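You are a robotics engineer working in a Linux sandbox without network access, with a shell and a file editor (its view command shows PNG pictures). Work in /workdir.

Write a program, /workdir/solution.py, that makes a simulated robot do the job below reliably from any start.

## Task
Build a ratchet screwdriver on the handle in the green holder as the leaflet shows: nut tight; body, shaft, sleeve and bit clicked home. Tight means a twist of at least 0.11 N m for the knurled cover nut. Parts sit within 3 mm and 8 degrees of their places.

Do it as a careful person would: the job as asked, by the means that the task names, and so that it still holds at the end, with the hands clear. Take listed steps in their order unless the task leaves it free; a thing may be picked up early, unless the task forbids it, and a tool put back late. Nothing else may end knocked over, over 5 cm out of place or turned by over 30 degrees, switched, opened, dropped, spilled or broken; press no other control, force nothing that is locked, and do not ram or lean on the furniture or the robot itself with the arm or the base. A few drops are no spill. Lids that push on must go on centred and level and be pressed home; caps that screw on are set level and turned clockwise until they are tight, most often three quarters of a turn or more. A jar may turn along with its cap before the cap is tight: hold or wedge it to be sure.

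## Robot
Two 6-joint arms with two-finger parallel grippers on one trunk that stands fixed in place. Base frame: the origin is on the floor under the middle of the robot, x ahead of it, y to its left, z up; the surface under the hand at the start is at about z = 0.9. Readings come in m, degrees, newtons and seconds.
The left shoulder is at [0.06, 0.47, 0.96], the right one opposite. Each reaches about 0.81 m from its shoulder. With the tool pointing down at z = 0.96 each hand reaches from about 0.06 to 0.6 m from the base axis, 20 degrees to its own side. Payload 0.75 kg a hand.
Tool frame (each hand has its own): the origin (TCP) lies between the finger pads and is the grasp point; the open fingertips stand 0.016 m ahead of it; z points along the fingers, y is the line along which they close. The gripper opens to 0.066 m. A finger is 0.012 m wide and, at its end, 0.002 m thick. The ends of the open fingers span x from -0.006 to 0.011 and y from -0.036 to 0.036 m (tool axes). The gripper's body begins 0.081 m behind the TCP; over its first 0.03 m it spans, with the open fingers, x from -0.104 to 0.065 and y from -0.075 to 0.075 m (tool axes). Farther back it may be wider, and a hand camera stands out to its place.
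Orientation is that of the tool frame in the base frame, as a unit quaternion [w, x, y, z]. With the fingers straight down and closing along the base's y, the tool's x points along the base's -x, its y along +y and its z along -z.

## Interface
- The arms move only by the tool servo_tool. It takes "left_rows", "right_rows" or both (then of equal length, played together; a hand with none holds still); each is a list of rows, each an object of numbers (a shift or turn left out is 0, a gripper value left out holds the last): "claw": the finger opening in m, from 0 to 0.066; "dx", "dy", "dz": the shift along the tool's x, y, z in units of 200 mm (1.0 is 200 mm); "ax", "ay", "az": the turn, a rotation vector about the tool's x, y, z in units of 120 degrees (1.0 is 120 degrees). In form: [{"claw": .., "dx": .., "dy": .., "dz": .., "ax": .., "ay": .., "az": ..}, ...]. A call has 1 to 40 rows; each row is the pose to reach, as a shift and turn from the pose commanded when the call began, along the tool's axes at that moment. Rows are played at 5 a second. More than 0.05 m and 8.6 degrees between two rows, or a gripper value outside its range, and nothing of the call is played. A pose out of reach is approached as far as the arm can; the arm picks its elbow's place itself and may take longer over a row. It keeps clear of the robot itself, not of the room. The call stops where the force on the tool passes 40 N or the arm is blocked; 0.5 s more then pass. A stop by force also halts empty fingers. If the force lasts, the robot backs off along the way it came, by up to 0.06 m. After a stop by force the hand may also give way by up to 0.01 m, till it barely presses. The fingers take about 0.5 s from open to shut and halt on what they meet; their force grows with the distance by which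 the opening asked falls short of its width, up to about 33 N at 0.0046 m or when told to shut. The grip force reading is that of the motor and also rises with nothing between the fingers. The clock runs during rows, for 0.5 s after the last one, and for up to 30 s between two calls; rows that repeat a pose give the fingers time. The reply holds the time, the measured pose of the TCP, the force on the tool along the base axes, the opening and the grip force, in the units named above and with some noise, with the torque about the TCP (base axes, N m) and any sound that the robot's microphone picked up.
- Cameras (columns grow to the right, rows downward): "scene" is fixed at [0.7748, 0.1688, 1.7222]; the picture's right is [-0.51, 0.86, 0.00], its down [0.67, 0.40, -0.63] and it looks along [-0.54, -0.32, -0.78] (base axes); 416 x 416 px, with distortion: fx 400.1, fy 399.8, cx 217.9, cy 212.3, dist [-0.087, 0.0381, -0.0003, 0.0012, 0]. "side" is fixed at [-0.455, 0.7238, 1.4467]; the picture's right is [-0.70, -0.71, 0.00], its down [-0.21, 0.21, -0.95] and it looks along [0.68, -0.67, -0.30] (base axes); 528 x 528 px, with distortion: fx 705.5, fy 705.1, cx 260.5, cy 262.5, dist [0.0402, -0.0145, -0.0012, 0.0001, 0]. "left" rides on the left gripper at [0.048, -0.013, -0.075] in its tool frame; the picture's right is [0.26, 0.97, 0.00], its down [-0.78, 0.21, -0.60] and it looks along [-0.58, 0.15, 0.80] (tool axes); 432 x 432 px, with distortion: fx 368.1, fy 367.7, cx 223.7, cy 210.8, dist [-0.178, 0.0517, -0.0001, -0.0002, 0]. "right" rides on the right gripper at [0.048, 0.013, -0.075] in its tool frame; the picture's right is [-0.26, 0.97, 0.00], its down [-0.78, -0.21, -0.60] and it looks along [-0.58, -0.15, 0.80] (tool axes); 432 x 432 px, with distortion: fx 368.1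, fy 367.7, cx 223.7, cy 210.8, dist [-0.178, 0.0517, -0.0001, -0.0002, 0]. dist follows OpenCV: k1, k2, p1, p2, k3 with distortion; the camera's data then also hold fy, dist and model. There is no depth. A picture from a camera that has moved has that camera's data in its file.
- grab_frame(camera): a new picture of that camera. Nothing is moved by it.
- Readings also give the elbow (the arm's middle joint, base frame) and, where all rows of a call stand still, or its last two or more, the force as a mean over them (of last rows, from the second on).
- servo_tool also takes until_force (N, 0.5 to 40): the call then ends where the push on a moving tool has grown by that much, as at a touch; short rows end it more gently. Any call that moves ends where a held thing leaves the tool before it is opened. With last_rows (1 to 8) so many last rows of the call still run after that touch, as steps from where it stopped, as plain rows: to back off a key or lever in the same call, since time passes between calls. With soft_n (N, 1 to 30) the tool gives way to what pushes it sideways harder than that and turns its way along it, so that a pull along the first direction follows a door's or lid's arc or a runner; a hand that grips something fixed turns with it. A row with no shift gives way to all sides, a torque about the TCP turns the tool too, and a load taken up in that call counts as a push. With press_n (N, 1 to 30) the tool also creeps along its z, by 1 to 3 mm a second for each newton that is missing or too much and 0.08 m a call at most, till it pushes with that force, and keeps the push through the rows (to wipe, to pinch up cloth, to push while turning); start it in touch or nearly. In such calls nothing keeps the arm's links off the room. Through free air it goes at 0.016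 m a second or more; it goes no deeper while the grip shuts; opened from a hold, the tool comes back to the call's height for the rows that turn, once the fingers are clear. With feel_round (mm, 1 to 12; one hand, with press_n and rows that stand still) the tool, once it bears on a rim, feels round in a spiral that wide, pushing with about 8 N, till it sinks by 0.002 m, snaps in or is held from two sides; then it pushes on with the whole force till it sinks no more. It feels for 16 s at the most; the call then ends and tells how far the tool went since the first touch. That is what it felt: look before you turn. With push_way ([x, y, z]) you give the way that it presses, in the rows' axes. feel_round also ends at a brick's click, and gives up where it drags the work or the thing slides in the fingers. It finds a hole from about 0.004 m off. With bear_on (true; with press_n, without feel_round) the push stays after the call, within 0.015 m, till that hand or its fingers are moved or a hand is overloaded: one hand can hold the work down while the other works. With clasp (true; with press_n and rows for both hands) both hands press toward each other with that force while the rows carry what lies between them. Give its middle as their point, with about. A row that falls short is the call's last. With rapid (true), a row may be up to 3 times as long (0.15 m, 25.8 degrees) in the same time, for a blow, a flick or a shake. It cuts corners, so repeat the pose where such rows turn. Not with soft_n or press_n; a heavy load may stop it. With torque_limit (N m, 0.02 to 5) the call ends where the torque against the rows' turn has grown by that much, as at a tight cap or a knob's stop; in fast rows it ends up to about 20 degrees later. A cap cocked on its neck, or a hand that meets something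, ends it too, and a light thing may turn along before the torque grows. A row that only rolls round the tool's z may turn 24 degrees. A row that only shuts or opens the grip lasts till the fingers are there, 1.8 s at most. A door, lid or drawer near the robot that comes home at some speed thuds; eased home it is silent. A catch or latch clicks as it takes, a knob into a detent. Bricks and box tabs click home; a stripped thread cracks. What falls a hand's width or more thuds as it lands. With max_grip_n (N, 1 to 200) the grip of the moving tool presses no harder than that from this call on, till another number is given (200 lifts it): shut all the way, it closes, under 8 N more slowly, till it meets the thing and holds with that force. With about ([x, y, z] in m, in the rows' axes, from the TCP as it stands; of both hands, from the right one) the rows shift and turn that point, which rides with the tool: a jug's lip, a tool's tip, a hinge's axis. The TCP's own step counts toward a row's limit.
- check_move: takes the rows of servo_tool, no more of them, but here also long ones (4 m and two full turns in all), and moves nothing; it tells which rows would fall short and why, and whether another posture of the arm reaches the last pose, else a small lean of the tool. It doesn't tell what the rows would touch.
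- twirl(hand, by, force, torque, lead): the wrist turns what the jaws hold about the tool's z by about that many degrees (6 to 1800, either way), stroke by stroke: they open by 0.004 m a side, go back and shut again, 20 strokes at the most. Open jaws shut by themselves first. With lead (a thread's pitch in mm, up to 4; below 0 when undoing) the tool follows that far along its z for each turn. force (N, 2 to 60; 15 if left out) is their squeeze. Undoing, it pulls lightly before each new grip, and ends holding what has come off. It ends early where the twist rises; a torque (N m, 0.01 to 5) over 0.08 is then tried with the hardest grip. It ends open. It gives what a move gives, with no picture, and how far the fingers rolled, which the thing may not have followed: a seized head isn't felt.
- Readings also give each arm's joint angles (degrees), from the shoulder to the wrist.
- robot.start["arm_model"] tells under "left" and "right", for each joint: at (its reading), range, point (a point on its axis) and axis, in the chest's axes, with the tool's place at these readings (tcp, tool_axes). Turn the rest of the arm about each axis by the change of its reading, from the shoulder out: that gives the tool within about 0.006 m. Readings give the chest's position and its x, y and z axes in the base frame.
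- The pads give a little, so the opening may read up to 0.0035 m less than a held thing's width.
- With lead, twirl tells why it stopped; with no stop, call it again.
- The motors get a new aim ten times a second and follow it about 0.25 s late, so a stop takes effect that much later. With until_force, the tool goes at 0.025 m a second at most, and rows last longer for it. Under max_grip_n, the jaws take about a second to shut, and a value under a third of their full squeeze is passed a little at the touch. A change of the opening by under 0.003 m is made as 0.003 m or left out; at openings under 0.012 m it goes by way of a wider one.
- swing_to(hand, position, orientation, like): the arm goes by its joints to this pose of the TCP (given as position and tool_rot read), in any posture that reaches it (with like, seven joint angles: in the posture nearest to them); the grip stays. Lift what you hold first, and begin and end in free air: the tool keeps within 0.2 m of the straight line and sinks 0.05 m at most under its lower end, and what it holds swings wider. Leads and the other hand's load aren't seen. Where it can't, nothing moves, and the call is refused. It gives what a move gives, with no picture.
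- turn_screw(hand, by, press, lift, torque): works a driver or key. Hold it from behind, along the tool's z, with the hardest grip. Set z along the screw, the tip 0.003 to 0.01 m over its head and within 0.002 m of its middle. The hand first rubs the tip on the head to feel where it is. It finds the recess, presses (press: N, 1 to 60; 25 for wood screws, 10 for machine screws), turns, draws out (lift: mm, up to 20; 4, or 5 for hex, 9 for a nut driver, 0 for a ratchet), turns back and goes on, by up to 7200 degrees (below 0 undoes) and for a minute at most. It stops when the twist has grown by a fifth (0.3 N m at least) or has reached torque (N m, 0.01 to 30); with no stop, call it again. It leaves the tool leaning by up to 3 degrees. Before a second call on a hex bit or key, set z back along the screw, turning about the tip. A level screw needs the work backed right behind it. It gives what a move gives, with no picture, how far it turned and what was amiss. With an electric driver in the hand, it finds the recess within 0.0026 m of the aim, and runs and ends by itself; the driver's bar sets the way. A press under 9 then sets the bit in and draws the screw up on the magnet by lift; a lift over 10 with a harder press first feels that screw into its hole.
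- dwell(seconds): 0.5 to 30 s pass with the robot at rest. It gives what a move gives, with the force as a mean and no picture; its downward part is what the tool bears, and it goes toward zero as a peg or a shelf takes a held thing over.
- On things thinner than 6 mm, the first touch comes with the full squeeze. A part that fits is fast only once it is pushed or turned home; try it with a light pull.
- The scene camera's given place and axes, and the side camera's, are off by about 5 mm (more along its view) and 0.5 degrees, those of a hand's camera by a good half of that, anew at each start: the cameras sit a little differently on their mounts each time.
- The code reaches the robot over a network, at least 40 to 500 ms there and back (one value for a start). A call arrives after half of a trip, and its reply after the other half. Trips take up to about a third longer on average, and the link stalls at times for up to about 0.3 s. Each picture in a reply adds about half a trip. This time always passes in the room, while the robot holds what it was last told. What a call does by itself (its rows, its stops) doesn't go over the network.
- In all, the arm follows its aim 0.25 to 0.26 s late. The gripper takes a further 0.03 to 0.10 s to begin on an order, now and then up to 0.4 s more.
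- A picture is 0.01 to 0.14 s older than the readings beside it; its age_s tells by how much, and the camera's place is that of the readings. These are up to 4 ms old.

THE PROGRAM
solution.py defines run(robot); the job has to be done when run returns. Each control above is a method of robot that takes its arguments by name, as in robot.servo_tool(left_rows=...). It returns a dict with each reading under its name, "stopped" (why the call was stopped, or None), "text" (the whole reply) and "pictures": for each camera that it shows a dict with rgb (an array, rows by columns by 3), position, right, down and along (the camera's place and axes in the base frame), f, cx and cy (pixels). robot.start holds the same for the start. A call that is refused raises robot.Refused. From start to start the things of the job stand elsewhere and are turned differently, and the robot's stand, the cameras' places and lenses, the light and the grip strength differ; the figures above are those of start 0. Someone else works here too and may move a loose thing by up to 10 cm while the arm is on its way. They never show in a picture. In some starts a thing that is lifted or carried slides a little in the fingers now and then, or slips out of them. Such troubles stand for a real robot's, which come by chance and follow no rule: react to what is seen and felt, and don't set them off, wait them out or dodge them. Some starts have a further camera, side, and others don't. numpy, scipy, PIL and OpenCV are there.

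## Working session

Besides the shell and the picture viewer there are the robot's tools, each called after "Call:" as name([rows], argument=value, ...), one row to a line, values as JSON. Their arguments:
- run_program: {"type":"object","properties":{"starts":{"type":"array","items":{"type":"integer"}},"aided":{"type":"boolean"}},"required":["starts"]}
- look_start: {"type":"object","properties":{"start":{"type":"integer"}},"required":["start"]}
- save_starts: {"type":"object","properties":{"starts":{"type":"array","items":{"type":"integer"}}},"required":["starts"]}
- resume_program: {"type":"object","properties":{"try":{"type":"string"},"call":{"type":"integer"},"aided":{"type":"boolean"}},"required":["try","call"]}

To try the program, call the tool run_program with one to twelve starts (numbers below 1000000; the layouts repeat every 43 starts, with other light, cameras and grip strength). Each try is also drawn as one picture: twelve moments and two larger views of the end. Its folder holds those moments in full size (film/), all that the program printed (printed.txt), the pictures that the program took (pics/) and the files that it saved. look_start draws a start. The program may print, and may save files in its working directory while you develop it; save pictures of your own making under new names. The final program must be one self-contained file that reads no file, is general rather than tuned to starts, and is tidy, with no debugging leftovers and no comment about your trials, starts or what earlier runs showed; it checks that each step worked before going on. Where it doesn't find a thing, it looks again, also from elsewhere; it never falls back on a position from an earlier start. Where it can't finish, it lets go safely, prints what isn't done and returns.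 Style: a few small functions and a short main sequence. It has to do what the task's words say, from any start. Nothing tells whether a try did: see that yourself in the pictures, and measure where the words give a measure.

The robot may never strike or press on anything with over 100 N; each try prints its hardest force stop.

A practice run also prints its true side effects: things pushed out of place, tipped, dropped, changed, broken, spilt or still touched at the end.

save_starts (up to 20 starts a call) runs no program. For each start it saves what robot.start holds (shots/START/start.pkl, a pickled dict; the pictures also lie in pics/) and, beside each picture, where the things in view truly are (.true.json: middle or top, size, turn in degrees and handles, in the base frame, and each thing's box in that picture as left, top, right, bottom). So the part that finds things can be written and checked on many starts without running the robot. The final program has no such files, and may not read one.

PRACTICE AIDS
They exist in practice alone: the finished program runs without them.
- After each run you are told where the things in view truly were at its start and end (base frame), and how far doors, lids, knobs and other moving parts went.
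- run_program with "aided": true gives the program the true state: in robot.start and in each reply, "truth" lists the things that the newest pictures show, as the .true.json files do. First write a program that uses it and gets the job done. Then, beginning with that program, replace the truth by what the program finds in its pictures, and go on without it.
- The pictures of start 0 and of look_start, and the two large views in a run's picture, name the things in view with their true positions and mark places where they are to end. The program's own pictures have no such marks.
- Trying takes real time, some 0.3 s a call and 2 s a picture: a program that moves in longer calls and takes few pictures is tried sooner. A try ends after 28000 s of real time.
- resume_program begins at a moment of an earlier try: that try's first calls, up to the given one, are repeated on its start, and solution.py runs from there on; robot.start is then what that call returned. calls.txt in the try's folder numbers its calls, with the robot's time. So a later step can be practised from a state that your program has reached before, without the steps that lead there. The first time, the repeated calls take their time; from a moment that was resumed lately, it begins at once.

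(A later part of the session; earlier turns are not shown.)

```bash
cd /workdir; ls; ls src; wc -l src/*.py; cat src/f_plan.py
```

```text
bak
dev
old
pics
runs
shots
solution.py
src
start0
v
a_geo.py
b_vis.py
c_mod.py
d_hand.py
e_bench.py
f_plan.py
g_look.py
h_work.py
mk.sh
res.sh
x_arg.py
x_bit.py
x_dbg.py
x_drop.py
x_exp.py
x_res.py
  119 src/a_geo.py
  291 src/b_vis.py
   93 src/c_mod.py
  201 src/d_hand.py
  124 src/e_bench.py
  216 src/f_plan.py
  288 src/g_look.py
  304 src/h_work.py
    1 src/x_arg.py
   10 src/x_bit.py
  135 src/x_dbg.py
   17 src/x_drop.py
   30 src/x_exp.py
   11 src/x_res.py
 1840 total


# ---------------------------------------------------------------- planning

# picks, holds: the tool's poses in the part's frame, before and after the fingers have shut and so turned the part square
Grasps = namedtuple('Grasps', 'picks holds widths costs')
# onward: for a stand, [(hand, grasps with the cost of the rest of the way, obstacles)]
Place = namedtuple('Place', 'parent poses mouth depth onward', defaults=(0, 0, ()))
Move = namedtuple('Move', 'cost hand pick hold width place target', defaults=[None] * 6)
RELAY = 50
LEANS = np.array([pointing(0, lean) @ inv(TIP @ shift(x=np.clip(lean / 10, -4.5, 4.5))) for lean in range(-50, 61, 5)])
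CORNERS = np.c_[np.r_[oblong(0, 24, -81) - [105, 0, 0], oblong(66, 24, -68), oblong(32, 75, -72)] * MM, np.ones(12)].T


def strain(hand, tools):
    """How awkward the poses are for the arm and its camera; 1000 and more is too awkward."""
    _, shoulder, elbow, twist, pitch, roll = joints(hand.side, shift(z=25) @ tools).T / DEG
    beyond = np.max([33 - elbow, elbow - 165, shoulder - 62, 20 - pitch, pitch - 120, abs(roll) - 158, abs(twist) - 150,
                     8 - ((tools[..., 2, :] @ CORNERS).min(-1).T - TABLE) / MM, 100 * tools[..., 2, 2].T + 30], axis=0)
    view = np.arccos(-(tools @ hand.mount)[..., 2, 2].T) / DEG
    return (np.maximum(0, 62 - elbow) + 0.05 * abs(roll) + 0.1 * abs(twist) + 0.4 * abs(view - 45)
            + 0.5 * np.maximum(0, view - 58) + 2 * np.maximum(0, beyond + 10) + 1000 * (beyond > 0)).T


def crowding(obstacles, hand, tool, opening):
    """What it costs that the hand comes close to something as it goes down to this pose."""
    room = obstacles.room(hand, tool, opening)
    if room > -0.8:
        room = min(room, obstacles.room(hand, shift(z=35) @ tool, opening))
    return 8 * max(0, 2.5 - room) + 1000 * (room < -0.8)


def lying(part):
    """The part's pose as it lies along x, with its middle over the origin."""
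    roll = -azimuth(part.local[2]) if isinstance(part.parent, Hand) else 90 * part.name.startswith('pawl')
    pose = spin(y=90 + 5.5 * (part.name == 'body')) @ shift(z=-part.kind.height / 2) @ spin(z=roll)
    return frame([0, 0, -apply(pose, part.shape.skin)[:, 2].min()]) @ pose


def grasps(part, pose):
    """The ways to take the part as it stands, lies or stands on its head in this pose; their costs vary after trouble."""
    kind, high, sites = part.kind, 0.72 * part.kind.height, []
    if abs(pose[2, 2]) > 0.7:
        level = shift(z=kind.grip) if upright(pose) else shift(z=high) @ spin(x=180)
        flats = spin(z=30 * (kind.symmetry == 60))
        sites = [(site, site, kind.width, 0) for site in turned(pose @ level @ flats, kind.step)]
    else:
        width, middle, floor = max(kind.width, 7.5), kind.height / 2, apply(pose, part.shape.skin)[:, 2].min()
        spots = [(kind.grip, 0, 0, 0, width, 0), (high, 0, 0, 0, width, 10)]
        spots += [(middle, skew, 0, 0, width * 1.1 + 0.25 * abs(skew), 30 + abs(skew)) for skew in (-35, -18, 18, 35)]
        if kind.height < 32:
            spots += [(middle, 90, 90, aside, kind.height, 30 + 4 * abs(aside)) for aside in (-2.5, 0, 2.5)]
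            spots.append((3, 0, 0, 0, width, 70))
        for (along, before, after, aside, across, cost), heading, side in product(spots, (0, 180), (0, 15, -15)):
            site = frame((pose @ shift(z=along))[:3, 3]) @ spin(z=azimuth(pose[:, 2]) + heading)
            sink = min((site[2, 3] - floor) / MM - 1.2 - abs(side) / 12, 3)
            sites.append((*(site @ spin(z=skew) @ shift(x=aside, z=-sink) @ spin(x=side) for skew in (before, after)),
                          across, cost + abs(side)))
    picks, holds = (np.vstack([inv(pose) @ site[k] @ LEANS for site in sites]) for k in (0, 1))
    widths, extras = (np.repeat([site[k] for site in sites], len(LEANS)) for k in (2, 3))
    return Grasps(picks, holds, widths, extras + np.random.uniform(0, 300 * part.leeway, len(picks)))


def only(ways, chosen):
    return Grasps(*(column[chosen] for column in ways))


def square(ways):
    """Those of the ways in which the fingers close straight across the part's axis."""
    return only(ways, abs(ways.picks[:, 2, 1]) < 0.1)


def watchful(hand, ways):
    """Those of the ways in which the camera sees the spot under the part's foot; flat fingers are only for a far reach."""
    eyes = ways.holds @ hand.mount
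    spot = np.linalg.inv(eyes) @ [0, 0, -8 * MM, 1]
    ways = ways._replace(costs=ways.costs + 100 * (ways.holds[:, 2, 2] > -0.8))
    return square(only(ways, (abs(spot[:, 1]) < 0.52 * spot[:, 2]) & (eyes[:, 2, 2] > -0.9)))


def costs(hand, ways, poses):
    return ways.costs + strain(hand, poses[:, None] @ ways.holds)


def usable(hand, ways, poses, obstacles, gaps, overhang=0):
    """Those of the ways that suit the part in one of these poses, also from overhang mm higher, with what that costs added.

    The fingers stand open by the first of the gaps for which there is room."""
    tools = poses[:, None] @ ways.picks
    table = ways.costs + np.maximum(strain(hand, tools), strain(hand, shift(z=overhang) @ tools))
    for row, k in np.argwhere(table < 1000):
        extras = (crowding(obstacles, hand, tools[row, k], ways.widths[k] + gap) + 20 * (gaps[0] - gap) for gap in gaps)
        table[row, k] += next((extra for extra in extras if extra < 1000), 1000)
    return only(ways._replace(costs=table.min(0)), table.min(0) < 1000)


def rests(place):
    """For each pose of a place, a column of the least that the way on from there can cost."""
    tables = [RELAY + costs(hand, ways, place.poses) for hand, ways, _ in place.onward]
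    return np.hstack(tables or [np.zeros((len(place.poses), 1))]).min(1, initial=1000, keepdims=True)


def easiest(hand, ways, place, obstacles, limit=1000):
    """The easiest of the ways to hold the part at the place; it has no hand if none costs less than the limit."""
    poses, rest, best = shift(z=place.depth) @ place.poses, rests(place), Move(limit)
    if rest.min(initial=1000) + ways.costs.min(initial=1000) >= limit:
        return best
    table = costs(hand, ways, poses) + rest
    for count, (row, k) in enumerate(zip(*np.unravel_index(np.argsort(table, axis=None)[:4000], table.shape))):
        if table[row, k] + 0.1 * count >= best.cost:
            break
        cost = table[row, k] + crowding(obstacles, hand, poses[row] @ ways.holds[k], ways.widths[k] + 6)
        if cost < best.cost and place.onward:
            cost += RELAY - rest[row, 0] + min(easiest(other, next_ways, Place(None, place.poses[[row]]), later).cost
                                               for other, next_ways, later in place.onward)
        if cost < best.cost:
            best = Move(cost, hand, ways.picks[k], ways.holds[k], ways.widths[k], place, place.poses[row])
    return best


def stand(bench, part, attitude, obstacles):
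    """The free places round the holder and on the board where the part can be set down in this attitude."""
    spots, poses = bench.ground(bench.area((-0.085, 0.05), (-0.15, 0.45), 20)), [np.zeros((0, 4, 4))]
    for spot, turning in product(spots[spots[:, 1] < 0.12], turned(np.eye(4), 20) @ attitude):
        pose = frame(spot) @ turning
        points = apply(pose, part.shape.skin)
        foot = points[points[:, 2] < spot[2] + 2 * MM]
        if (min(bench.on_board(foot).min(), bench.off_holes(foot).min() - 4) > 5 if bench.footing(pose)
                else bench.on_board(points).max() < -10):
            if part.shape.distance(apply(inv(pose), obstacles.near(pose))).min(initial=1) > 8 * MM:
                poses.append(pose[None])
    return Place(None, np.vstack(poses))


def spare_hole(bench):
    return Place(bench.board, turned(bench.board.pose() @ shift(*SPARE_HOLE, -8), 30), 8, 2)


def next_move(bench, part, later=None):
    """The easiest move of the part to its seat, or else to a stand from which it gets there, now or on the later bench.

    Parts go to their seats from upright; what lies is stood up first, and what stands on its head is laid down before that."""
    kind, source, later, right = part.kind, part.pose(), later or bench, bench.right
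    now, then = Obstacles(bench.known(but=part)), Obstacles(later.known(but=part))
    seat = Place(bench.host(part), turned(later.seat(part), kind.symmetry), kind.mouth, kind.depth)
    overhang = (kind.height - kind.grip) * upright(source)
    moves = [easiest(right, usable(right, watchful(right, grasps(part, source)), source[None], then, [9], overhang), seat, then)]
    if moves[0].cost < RELAY + 10:
        return moves[0]
    last = usable(right, watchful(right, grasps(part, np.eye(4))), shift(z=kind.depth) @ seat.poses, then, [6])
    standing = spare_hole(bench) if kind.name == 'shaft' else stand(bench, part, np.eye(4), now)
    standing, raising = standing._replace(onward=[(right, last, then)]), square(grasps(part, lying(part)))
    onward = [(hand, raising._replace(costs=(costs(hand, raising, standing.poses) + rests(standing)).min(0, initial=1000)), then)
              for hand in bench.hands]
    ways = {hand: usable(hand, grasps(part, source), source[None], now, [9, 4], overhang) for hand in bench.hands}
    for place, hand in product((standing, stand(bench, part, lying(part), now)._replace(onward=onward)), bench.hands):
        moves.append(easiest(hand, ways[hand], place, now, min(move.cost for move in moves)))
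    return min(moves, key=lambda move: move.cost)


def within_reach(hand, pose, elbow=31):
    """The pose, drawn toward the shoulder as far as the arm needs to reach it."""
    while joints(hand.side, pose)[2] < elbow * DEG:
        pose = frame(0.01 * (SHOULDER[hand.side] - pose[:3, 3]) * [1, 1, 0.3]) @ pose
    return pose


def detours(start, goal):
    """Poses by which a way may lead, with a cost: ever higher and nearer to the robot, low for a stretch, and then anywhere."""
    top = max(start[2, 3], goal[2, 3])
    for rise, back in sorted(product((0, 25, 50, 90, 140, 200), (0, 60, 130)), key=sum):
        yield [shift(-back, 0, rise + (top - end[2, 3]) / MM) @ end for end in (start, goal)], 0
    for rise, share, over in product((10, 35, 60), (0.75, 0.5, 0.25), (5, 30)) if top - start[2, 3] > 0.08 else ():
        foot = nudged(start, share * change(start, goal) * [1, 1, 0, 1, 1, 1])
        yield [shift(z=rise) @ start, shift(z=rise) @ foot, shift(z=over + (top - start[2, 3]) / MM) @ foot, shift(z=over) @ goal], 0
    for count in range(400):
        yield [shift(*np.random.uniform((-130, -130, 0), (30, 130, 200))) @ end for end in (start, goal)], 10 + 0.1 * count


def route(hand, goal, opening, obstacles, load):
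    """The poses of a short way to the goal that is clear of the obstacles and keeps a load low over the table."""
    def from_ends(tool):
        return min(np.linalg.norm((tool - end)[:3, 3]) for end in (start, goal))

    def risk(tool):
        return 40 * np.exp(-obstacles.room(hand, tool, opening, load) / 5)

    start, best = hand.pose(), (200, None)
    for detour, cost in detours(start, goal):
        if cost > best[0]:
            break
        poses = [within_reach(hand, pose) for pose in detour] + [within_reach(hand, goal, 25)]
        way = hand.way(poses, 25)
        x, _, z = (way @ TIP)[:, :3, 3].T
        cost += 0.3 * len(way) + bool(load) * (10 * (z - TABLE) + 40 * np.maximum(0, min(x[0], x[-1]) - x)).sum()
        tools = [tool for tool in sorted(way, key=from_ends) if from_ends(tool) > 0.015]
        if (cost < best[0] and abs(np.diff(joints(hand.side, way), axis=0)).max() < 30 * DEG
                and all(risk(tool) < min(best[0] - cost, 70) for tool in tools)):
            best = min(best, (cost + np.linalg.norm([*map(risk, tools)]), poses), key=lambda option: option[0])
    require(best[1], 'the way is blocked')
    return best[1]


def vantage(bench, points, distance, leans):
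    """The hand and the pose from which its camera sees most of the points, from above and from this distance or farther."""
    obstacles, best = Obstacles(bench.known()), (1000, None, None)
    for share, hand in product((1, 1.25, 1.6), bench.hands):
        back = frame(-(hand.mount @ frame([0, 0, share * distance]))[:3, 3])
        tools = np.array([frame(points.mean(0)) @ pointing(heading, lean) @ back
                          for heading in np.arange(0, 360, 20) + np.random.uniform(20) for lean in leans])
        for cost, tool in sorted(zip(strain(hand, tools) + 120 * (share - 1), tools), key=lambda option: option[0]):
            if cost < best[0]:
                cost += 200 * (1 - obstacles.seen(hand, tool, points).mean())
            if cost < best[0] and obstacles.room(hand, tool, 66) > 70 * distance:
                best = cost, hand, tool
    return best[1:]
```

```bash
cd /workdir; cat src/h_work.py
```

```text
# ---------------------------------------------------------------- handling the parts

ATTEMPTS = 8
# for a part that does not go in: mm farther from the camera, which tells depth least well, and degrees of twist
VARIATIONS = (0, 0), (0, 0), (-1, 0), (1, 0), (0, 8), (0, -8), (-2, 0), (2, 0), (0, 16), (0, -16), (0, 24), (0, -24), (0, 30)


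def check(bench, hand, part, spread):
    """Looks at the part; if it is not where it should be, or something was heard to fall, it counts as lost."""
    part.missed = hand.thudded
    part.known = not part.missed and part.shown(look(bench, hand, part, {part: spread}), 0.3 if hand.clicked else 0.4)
    require(part.known, f'the {part.name} is not where it was')


def clearance(bench, hand, tool):
    """How many mm the fingers are above the ground, with the tool in this pose."""
    points = np.vstack([apply(pose, shape.skin) for shape, pose in hand.fingers(tool, hand.width())])
    return (points - bench.ground(points))[:, 2].min() / MM


def allow(bench, hand, tool):
    """Makes sure that the hand can take this pose, which has changed with the way its load sits in the fingers."""
    angles, room = joints(hand.side, tool), Obstacles(bench.known(but=bench.load(hand))).room(hand, tool, hand.width())
    require(room > -5 and (RANGES[0] < angles).all() and (angles < RANGES[1]).all(), 'the hand can not get there as it holds the part')


def pick(bench, part, move):
    def tool(height):
        return shift(z=height) @ part.pose() @ move.pick

    hand, obstacles = move.hand, Obstacles(bench.known(but=part))
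    opening = move.width + max((15, 12, 9, 6.5, 4), key=lambda gap: min(gap / 2, obstacles.room(hand, tool(0), move.width + gap) + 3))
    clear = (part.points()[:, 2].max() - (tool(0) @ TIP)[2, 3]) / MM + 5
    travel(bench, hand, tool(clear + 20), opening)
    check(bench, hand, part, STANDING)
    hand.move(tool(clear + 3))
    check(bench, hand, part, STANDING / 2)
    hand.settle(tool(clear + 3), TIP, 1, 3)
    hand.move(tool(2), step=6)
    check(bench, hand, part, STANDING / 2)
    hand.settle(tool(2), TIP, 0.5, 1.5)
    if clearance(bench, hand, tool(0)) > 1.5:
        hand.dip(tool(-0.5), TIP)
    else:
        for opening in (opening, move.width + 3):
            hand.grip(opening)
            hand.touch(TIP)
        hand.correct(shift(z=-np.clip(clearance(bench, hand, hand.pose()), -3, 3)) @ hand.pose())
    off = change(np.eye(4), inv(hand.pose() @ TIP) @ tool(0) @ TIP)
    part.width = hand.grip(0)
    part.known = bool(max(1.5, 0.6 * min(move.width, part.kind.width)) < part.width < move.width + 4)
    require(part.known, f'the fingers have missed the {part.name}')
    sunk = part.kind.mouth if part.parent is bench.host(part) else (bench.ground(part.points()) - part.points()).max() / MM
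    part.parent, part.local = hand, TIP @ nudged(np.eye(4), off * [1, 0, 1, 0, 1, 0]) @ inv(move.hold @ TIP)
    hand.rise(14 + sunk)


def set_down(bench, hand, part, goal):
    """Brings the held part down till it rests at its goal on the table or the board."""
    travel(bench, hand, shift(z=20) @ goal.pose() @ inv(part.local))
    watch(bench, hand, bench.board, part, HELD)
    allow(bench, hand, shift(z=5) @ goal.pose() @ inv(part.local))
    hand.move(shift(z=9) @ goal.pose() @ inv(part.local))
    look(bench, hand, bench.board, {part: HELD / 2})
    hand.settle(shift(z=6) @ goal.pose() @ inv(part.local), part.local, 1.5, 2)
    hand.touch(part.local)


def went_in(bench, hand, part, place, goal, free):
    """Whether the held part is deep enough in its goal and, if it has met something on the way, still straight."""
    local = part.local
    matches = look(bench, hand, place.parent, {part: HELD / 2}) if free else watch(bench, hand, place.parent, part, HELD / 2)
    pose = inv(goal.pose()) @ part.pose()
    deep = pose[2, 3] / MM < place.depth + min(3.7, (place.mouth - place.depth) / 2) and np.hypot(*pose[:2, 3]) < 5 * MM
    if deep and part.shown(matches, 0.3) and pose[2, 2] > np.cos(7 * DEG):
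        return True
    part.local = local


def insert(bench, hand, part, place, goal):
    """Brings the held part down into its goal, as far as it goes freely; after a miss, a little aside or turned."""
    def tool(height, aside=(0, 0), twist=0):
        return shift(*aside, height) @ goal.pose() @ spin(z=twist) @ inv(part.local)

    # a pawl keeps to the outer wall of its slot, or its foot lands on the bush
    drift, outward = np.zeros(2), place.parent.pose()[:2, :2] @ np.sign(part.kind.seat[:2])
    for attempt, (farther, twist) in enumerate(VARIATIONS):
        travel(bench, hand, tool(place.mouth + 18))
        matches = watch(bench, hand, place.parent, part, HELD, closely=attempt % 4 == 1 or not attempt and part.name == 'shaft')
        require(hand.width() > part.width / 2, f'the {part.name} has slipped out')
        require(part.shown(matches, 0.36), f'the {part.name} is askew in the fingers')
        if not any(match > 0.45 and thing.root() is place.parent.root() for thing, match in matches.items()):
            hand.checked = None
            continue
        allow(bench, hand, tool(place.depth + 2))
        hand.move(tool(place.mouth + 6, twist=twist))
        look(bench, hand, place.parent, {part: HELD / 2})
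        sight = (goal.pose() - hand.pose() @ hand.mount)[:2, 3]
        aside = farther * sight / np.linalg.norm(sight) + np.random.normal(0, min(0.1 * attempt, 0.5), 2) - drift
        hand.enter(tool(place.mouth, aside + 0.8 * outward, twist), part.local)
        if (rest := hand.above(tool(place.mouth), part.local)) < 1.8:
            free = hand.sink(tool(place.depth, aside + 1.6 * outward, twist), part.local)
            if went_in(bench, hand, part, place, goal, free and rest < -0.7):
                return
        drift = 0.6 * drift + 0.4 * np.clip((part.pose() - goal.pose())[:2, 3] / MM - aside, -2, 2)
        hand.rise(place.mouth + 5 - hand.above(tool(0), part.local))
    raise Mishap(f'the {part.name} does not go in')


def carry(bench, part, move):
    """Takes the part, unless it is held already, to the move's target and lets go of it."""
    hand, place, goal, sure = move.hand, move.place, Thing('goal', None), upright(part.pose())
    goal.put(place.parent or bench.footing(move.target), move.target)
    if part.parent is not hand:
        pick(bench, part, move)
    if place.mouth:
        insert(bench, hand, part, place, goal)
    else:
        set_down(bench, hand, part, goal)
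    top = (part.points()[:, 2].max() - (hand.pose() @ TIP)[2, 3]) / MM
    hand.grip(max(hand.width() + 7, part.kind.width + 6))
    kept = [0, 0, 0.6 * (part.kind.push is not None)] if place.mouth else [1, 1, 0]
    part.put(goal.parent, frame((part.pose() - goal.pose())[:3, 3] * kept) @ goal.pose())
    hand.rise(top + 12)
    if not sure:
        part.known = still_there(bench, part)


def push(bench, part):
    """Presses the part down till it clicks: with the fingertips on its top, or the pointed bit between them."""
    hand, kind, obstacles = bench.right, part.kind, Obstacles(bench.known(but=part))
    pointed, opening = kind.name == 'bit', kind.push or 0
    corner, top = shift(8.8, 0, 16), shift(z=16 if pointed else kind.height)
    ways = np.array([top @ pointing(heading, lean) @ inv(corner)
                     for heading in (50, 90, 130, -50, -90, -130) for lean in range(3, 46, 4)])
    way = ways[np.argmin([strain(hand, tool) + crowding(obstacles, hand, tool, opening) for tool in part.pose() @ ways])]
    travel(bench, hand, shift(z=22) @ part.pose() @ way, opening)
    check(bench, hand, part, SEATED)
    hand.move(shift(z=6) @ part.pose() @ way)
    check(bench, hand, part, SEATED / 2)
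    if pointed:
        hand.settle(part.pose() @ way, corner, 0.5)
        part.known = hand.grip(0) > 2.5
        part.missed = not part.known
        require(part.known, f'the fingers have missed the {part.name}')
    else:
        hand.enter(part.pose() @ way, corner)
    for force in (12, 18, 23, 27) if kind.push is not None else (6,):
        if not hand.clicked and hand.above(bench.seat(part) @ way, corner) > -5:
            hand.press(corner, force)
    hand.grip(opening)
    part.local[2, 3] = kind.seat[2] * MM
    hand.rise(20)


def stroke(hand, tools):
    """Turns what the hand grips through these poses; returns the twists felt on the way."""
    twists = []
    for pair in zip(tools[1::2], tools[2::2]):
        hand.move(*pair, learn=False)
        twists.append(-np.dot(hand.read('torque'), hand.reading()[:3, 2]))
        if min(twists[-2:]) > 0.17 and len(twists) > 1:
            break
    return twists


def tighten(bench, nut):
    """Turns the nut clockwise, stroke by stroke, till it is down and the fingers slip on it."""
    hand, obstacles, angles = bench.right, Obstacles(bench.known(but=nut)), range(60, -61, -15)
    ways = np.array([[spin(z=angle) for angle in angles] @ grasp for grasp in grasps(nut, nut.pose()).holds])
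    strains = strain(hand, nut.pose() @ ways).max(1)
    way = next((ways[k] for k in np.argsort(strains)
                if min(obstacles.room(hand, tool, 50) for tool in nut.pose() @ ways[k, ::2]) > 1), ways[strains.argmin()])
    travel(bench, hand, shift(z=25) @ nut.pose() @ way[0], 50)
    check(bench, hand, nut, SEATED * [1, 1, 1, 1, 1, 0])
    for count in range(16):
        hand.move(nut.pose() @ way[0], step=8)
        check(bench, hand, nut, SEATED * [1, 1, 0.5, 1, 1, 0])
        hand.settle(nut.pose() @ way[0], TIP, 0.7, 1.5)
        hand.grip(0, 26 if count < 12 else 200)
        twists = stroke(hand, [shift(z=-0.05 * k) @ tool for k, tool in enumerate(nut.pose() @ way)])
        hand.grip(50)
        if min(twists[-2:]) > 0.17:
            return hand.rise(25)
        hand.move(*(nut.pose() @ way)[-3::-2], step=30)
    raise Mishap('the nut does not get tight')


def secure(bench, part):
    """Gets a part that is on its host home, and makes sure that it is."""
    hand, kind = bench.right, part.kind
    check(bench, hand, part, SEATED)
    if kind.name == 'nut':
        tighten(bench, part)
    elif kind.push is not None and not hand.clicked or proud(part) > 2:
        push(bench, part)
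    if kind.name == 'nut' or kind.push is not None or proud(part) > 2:
        check(bench, hand, part, SEATED)
    require(proud(part) < (2 if kind.push is None or hand.clicked else 0.5), f'the {part.name} is not home')
    part.local = shift(*kind.seat) @ spin(z=azimuth(part.local[:, 0]))


def put_down(bench, hand, part):
    """Sets the held part down wherever that works; it will have to be looked for."""
    obstacles, hold = Obstacles(bench.known(but=part)), inv(part.local)[None]
    places = [stand(bench, part, attitude, obstacles) for attitude in (np.eye(4), lying(part))]
    for place in [spare_hole(bench), *places[::-1]] if part.name == 'shaft' else places[::-1 if part.name == 'bit' else 1]:
        move = easiest(hand, Grasps(hold, hold, np.array([hand.width()]), np.zeros(1)), place, obstacles)
        if move.hand and part.parent is hand:
            with suppress(Mishap):
                carry(bench, part, move)
                part.known = False
    require(part.parent is not hand, f'the {part.name} can not be put down')


def write_off(bench, part):
    """Notes that the part has left the fingers: it will have dropped into its seat or straight down."""
    pose, seat, part.known = part.pose(), bench.seat(part), False
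    if np.linalg.norm((seat - pose)[:2, 3]) < 10 * MM:
        part.put(bench.host(part), seat @ spin(z=azimuth((inv(seat) @ pose)[:, 0])))
    else:
        pose = frame(bench.ground(pose[None, :3, 3])[0])
        part.put(bench.footing(pose), pose)


def recover(bench):
    """After a mishap the hands let go of what is not theirs, back off, and put down what they still hold."""
    for hand in bench.hands:
        if (part := bench.load(hand)) and hand.grip(0) < part.width / 2:
            write_off(bench, part)
        if not hand.resting():
            with suppress(Mishap, bench.robot.Refused):
                if not bench.load(hand):
                    hand.grip(hand.width() + 6)
                hand.move(within_reach(hand, shift(z=35) @ hand.pose()), step=6, learn=False)
            with suppress(bench.robot.Refused):
                hand.swing(hand.reading())
        if bench.load(hand):
            put_down(bench, hand, part)


def persist(bench, job, *arguments):
    """Does a job; after a mishap it goes on from what has come of that."""
    for attempt in range(ATTEMPTS):
        try:
            if attempt:
                recover(bench)
            return job(bench, *arguments)
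        except (Mishap, bench.robot.Refused) as mishap:
            print(trouble := str(mishap))
    raise Mishap(trouble)


def mount(bench, part):
    """Gets the part from wherever it is to its seat. One that has twice not gone home is lifted off and set on anew."""
    for _ in range(7):
        if not part.known:
            find(bench, part)
        if part.parent is bench.host(part) and (part.misfits < 2 or proud(part) < 1):
            part.misfits += 1
            return secure(bench, part)
        move, part.misfits = next_move(bench, part), 0
        part.known = bool(move.hand)
        require(move.hand, f'the hands find no way to take the {part.name} to its place')
        carry(bench, part, move)
    raise Mishap(f'the {part.name} has not got to its seat')


def fetch_early(bench, part):
    """Finds the loose part, and moves it now if the finished screwdriver would be in the way of taking it."""
    if not part.known:
        find(bench, part)
    later = bench.finished(but=part)
    late = next_move(later, part).cost
    if late > 4 * RELAY and (early := next_move(bench, part, later)).hand and early.cost < late + 20:
        carry(bench, part, early)
        require(part.known, f'the {part.name} is not where it was put')


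def withdraw(bench):
    for hand in bench.hands:
        if not hand.resting():
            park(bench, hand)


def run(robot):
    bench = Bench(robot)
    left = list(bench.parts)
    try:
        persist(bench, survey)
        with suppress(Mishap):
            persist(bench, fetch_early, left[-1])
        while left:
            bench.right.clicked = False
            persist(bench, mount, left[0])
            left.pop(0)
    except Mishap:
        print('Not done:', ', '.join(part.name for part in left))
        with suppress(Mishap):
            persist(bench, recover)
    with suppress(Mishap):
        persist(bench, withdraw)
```

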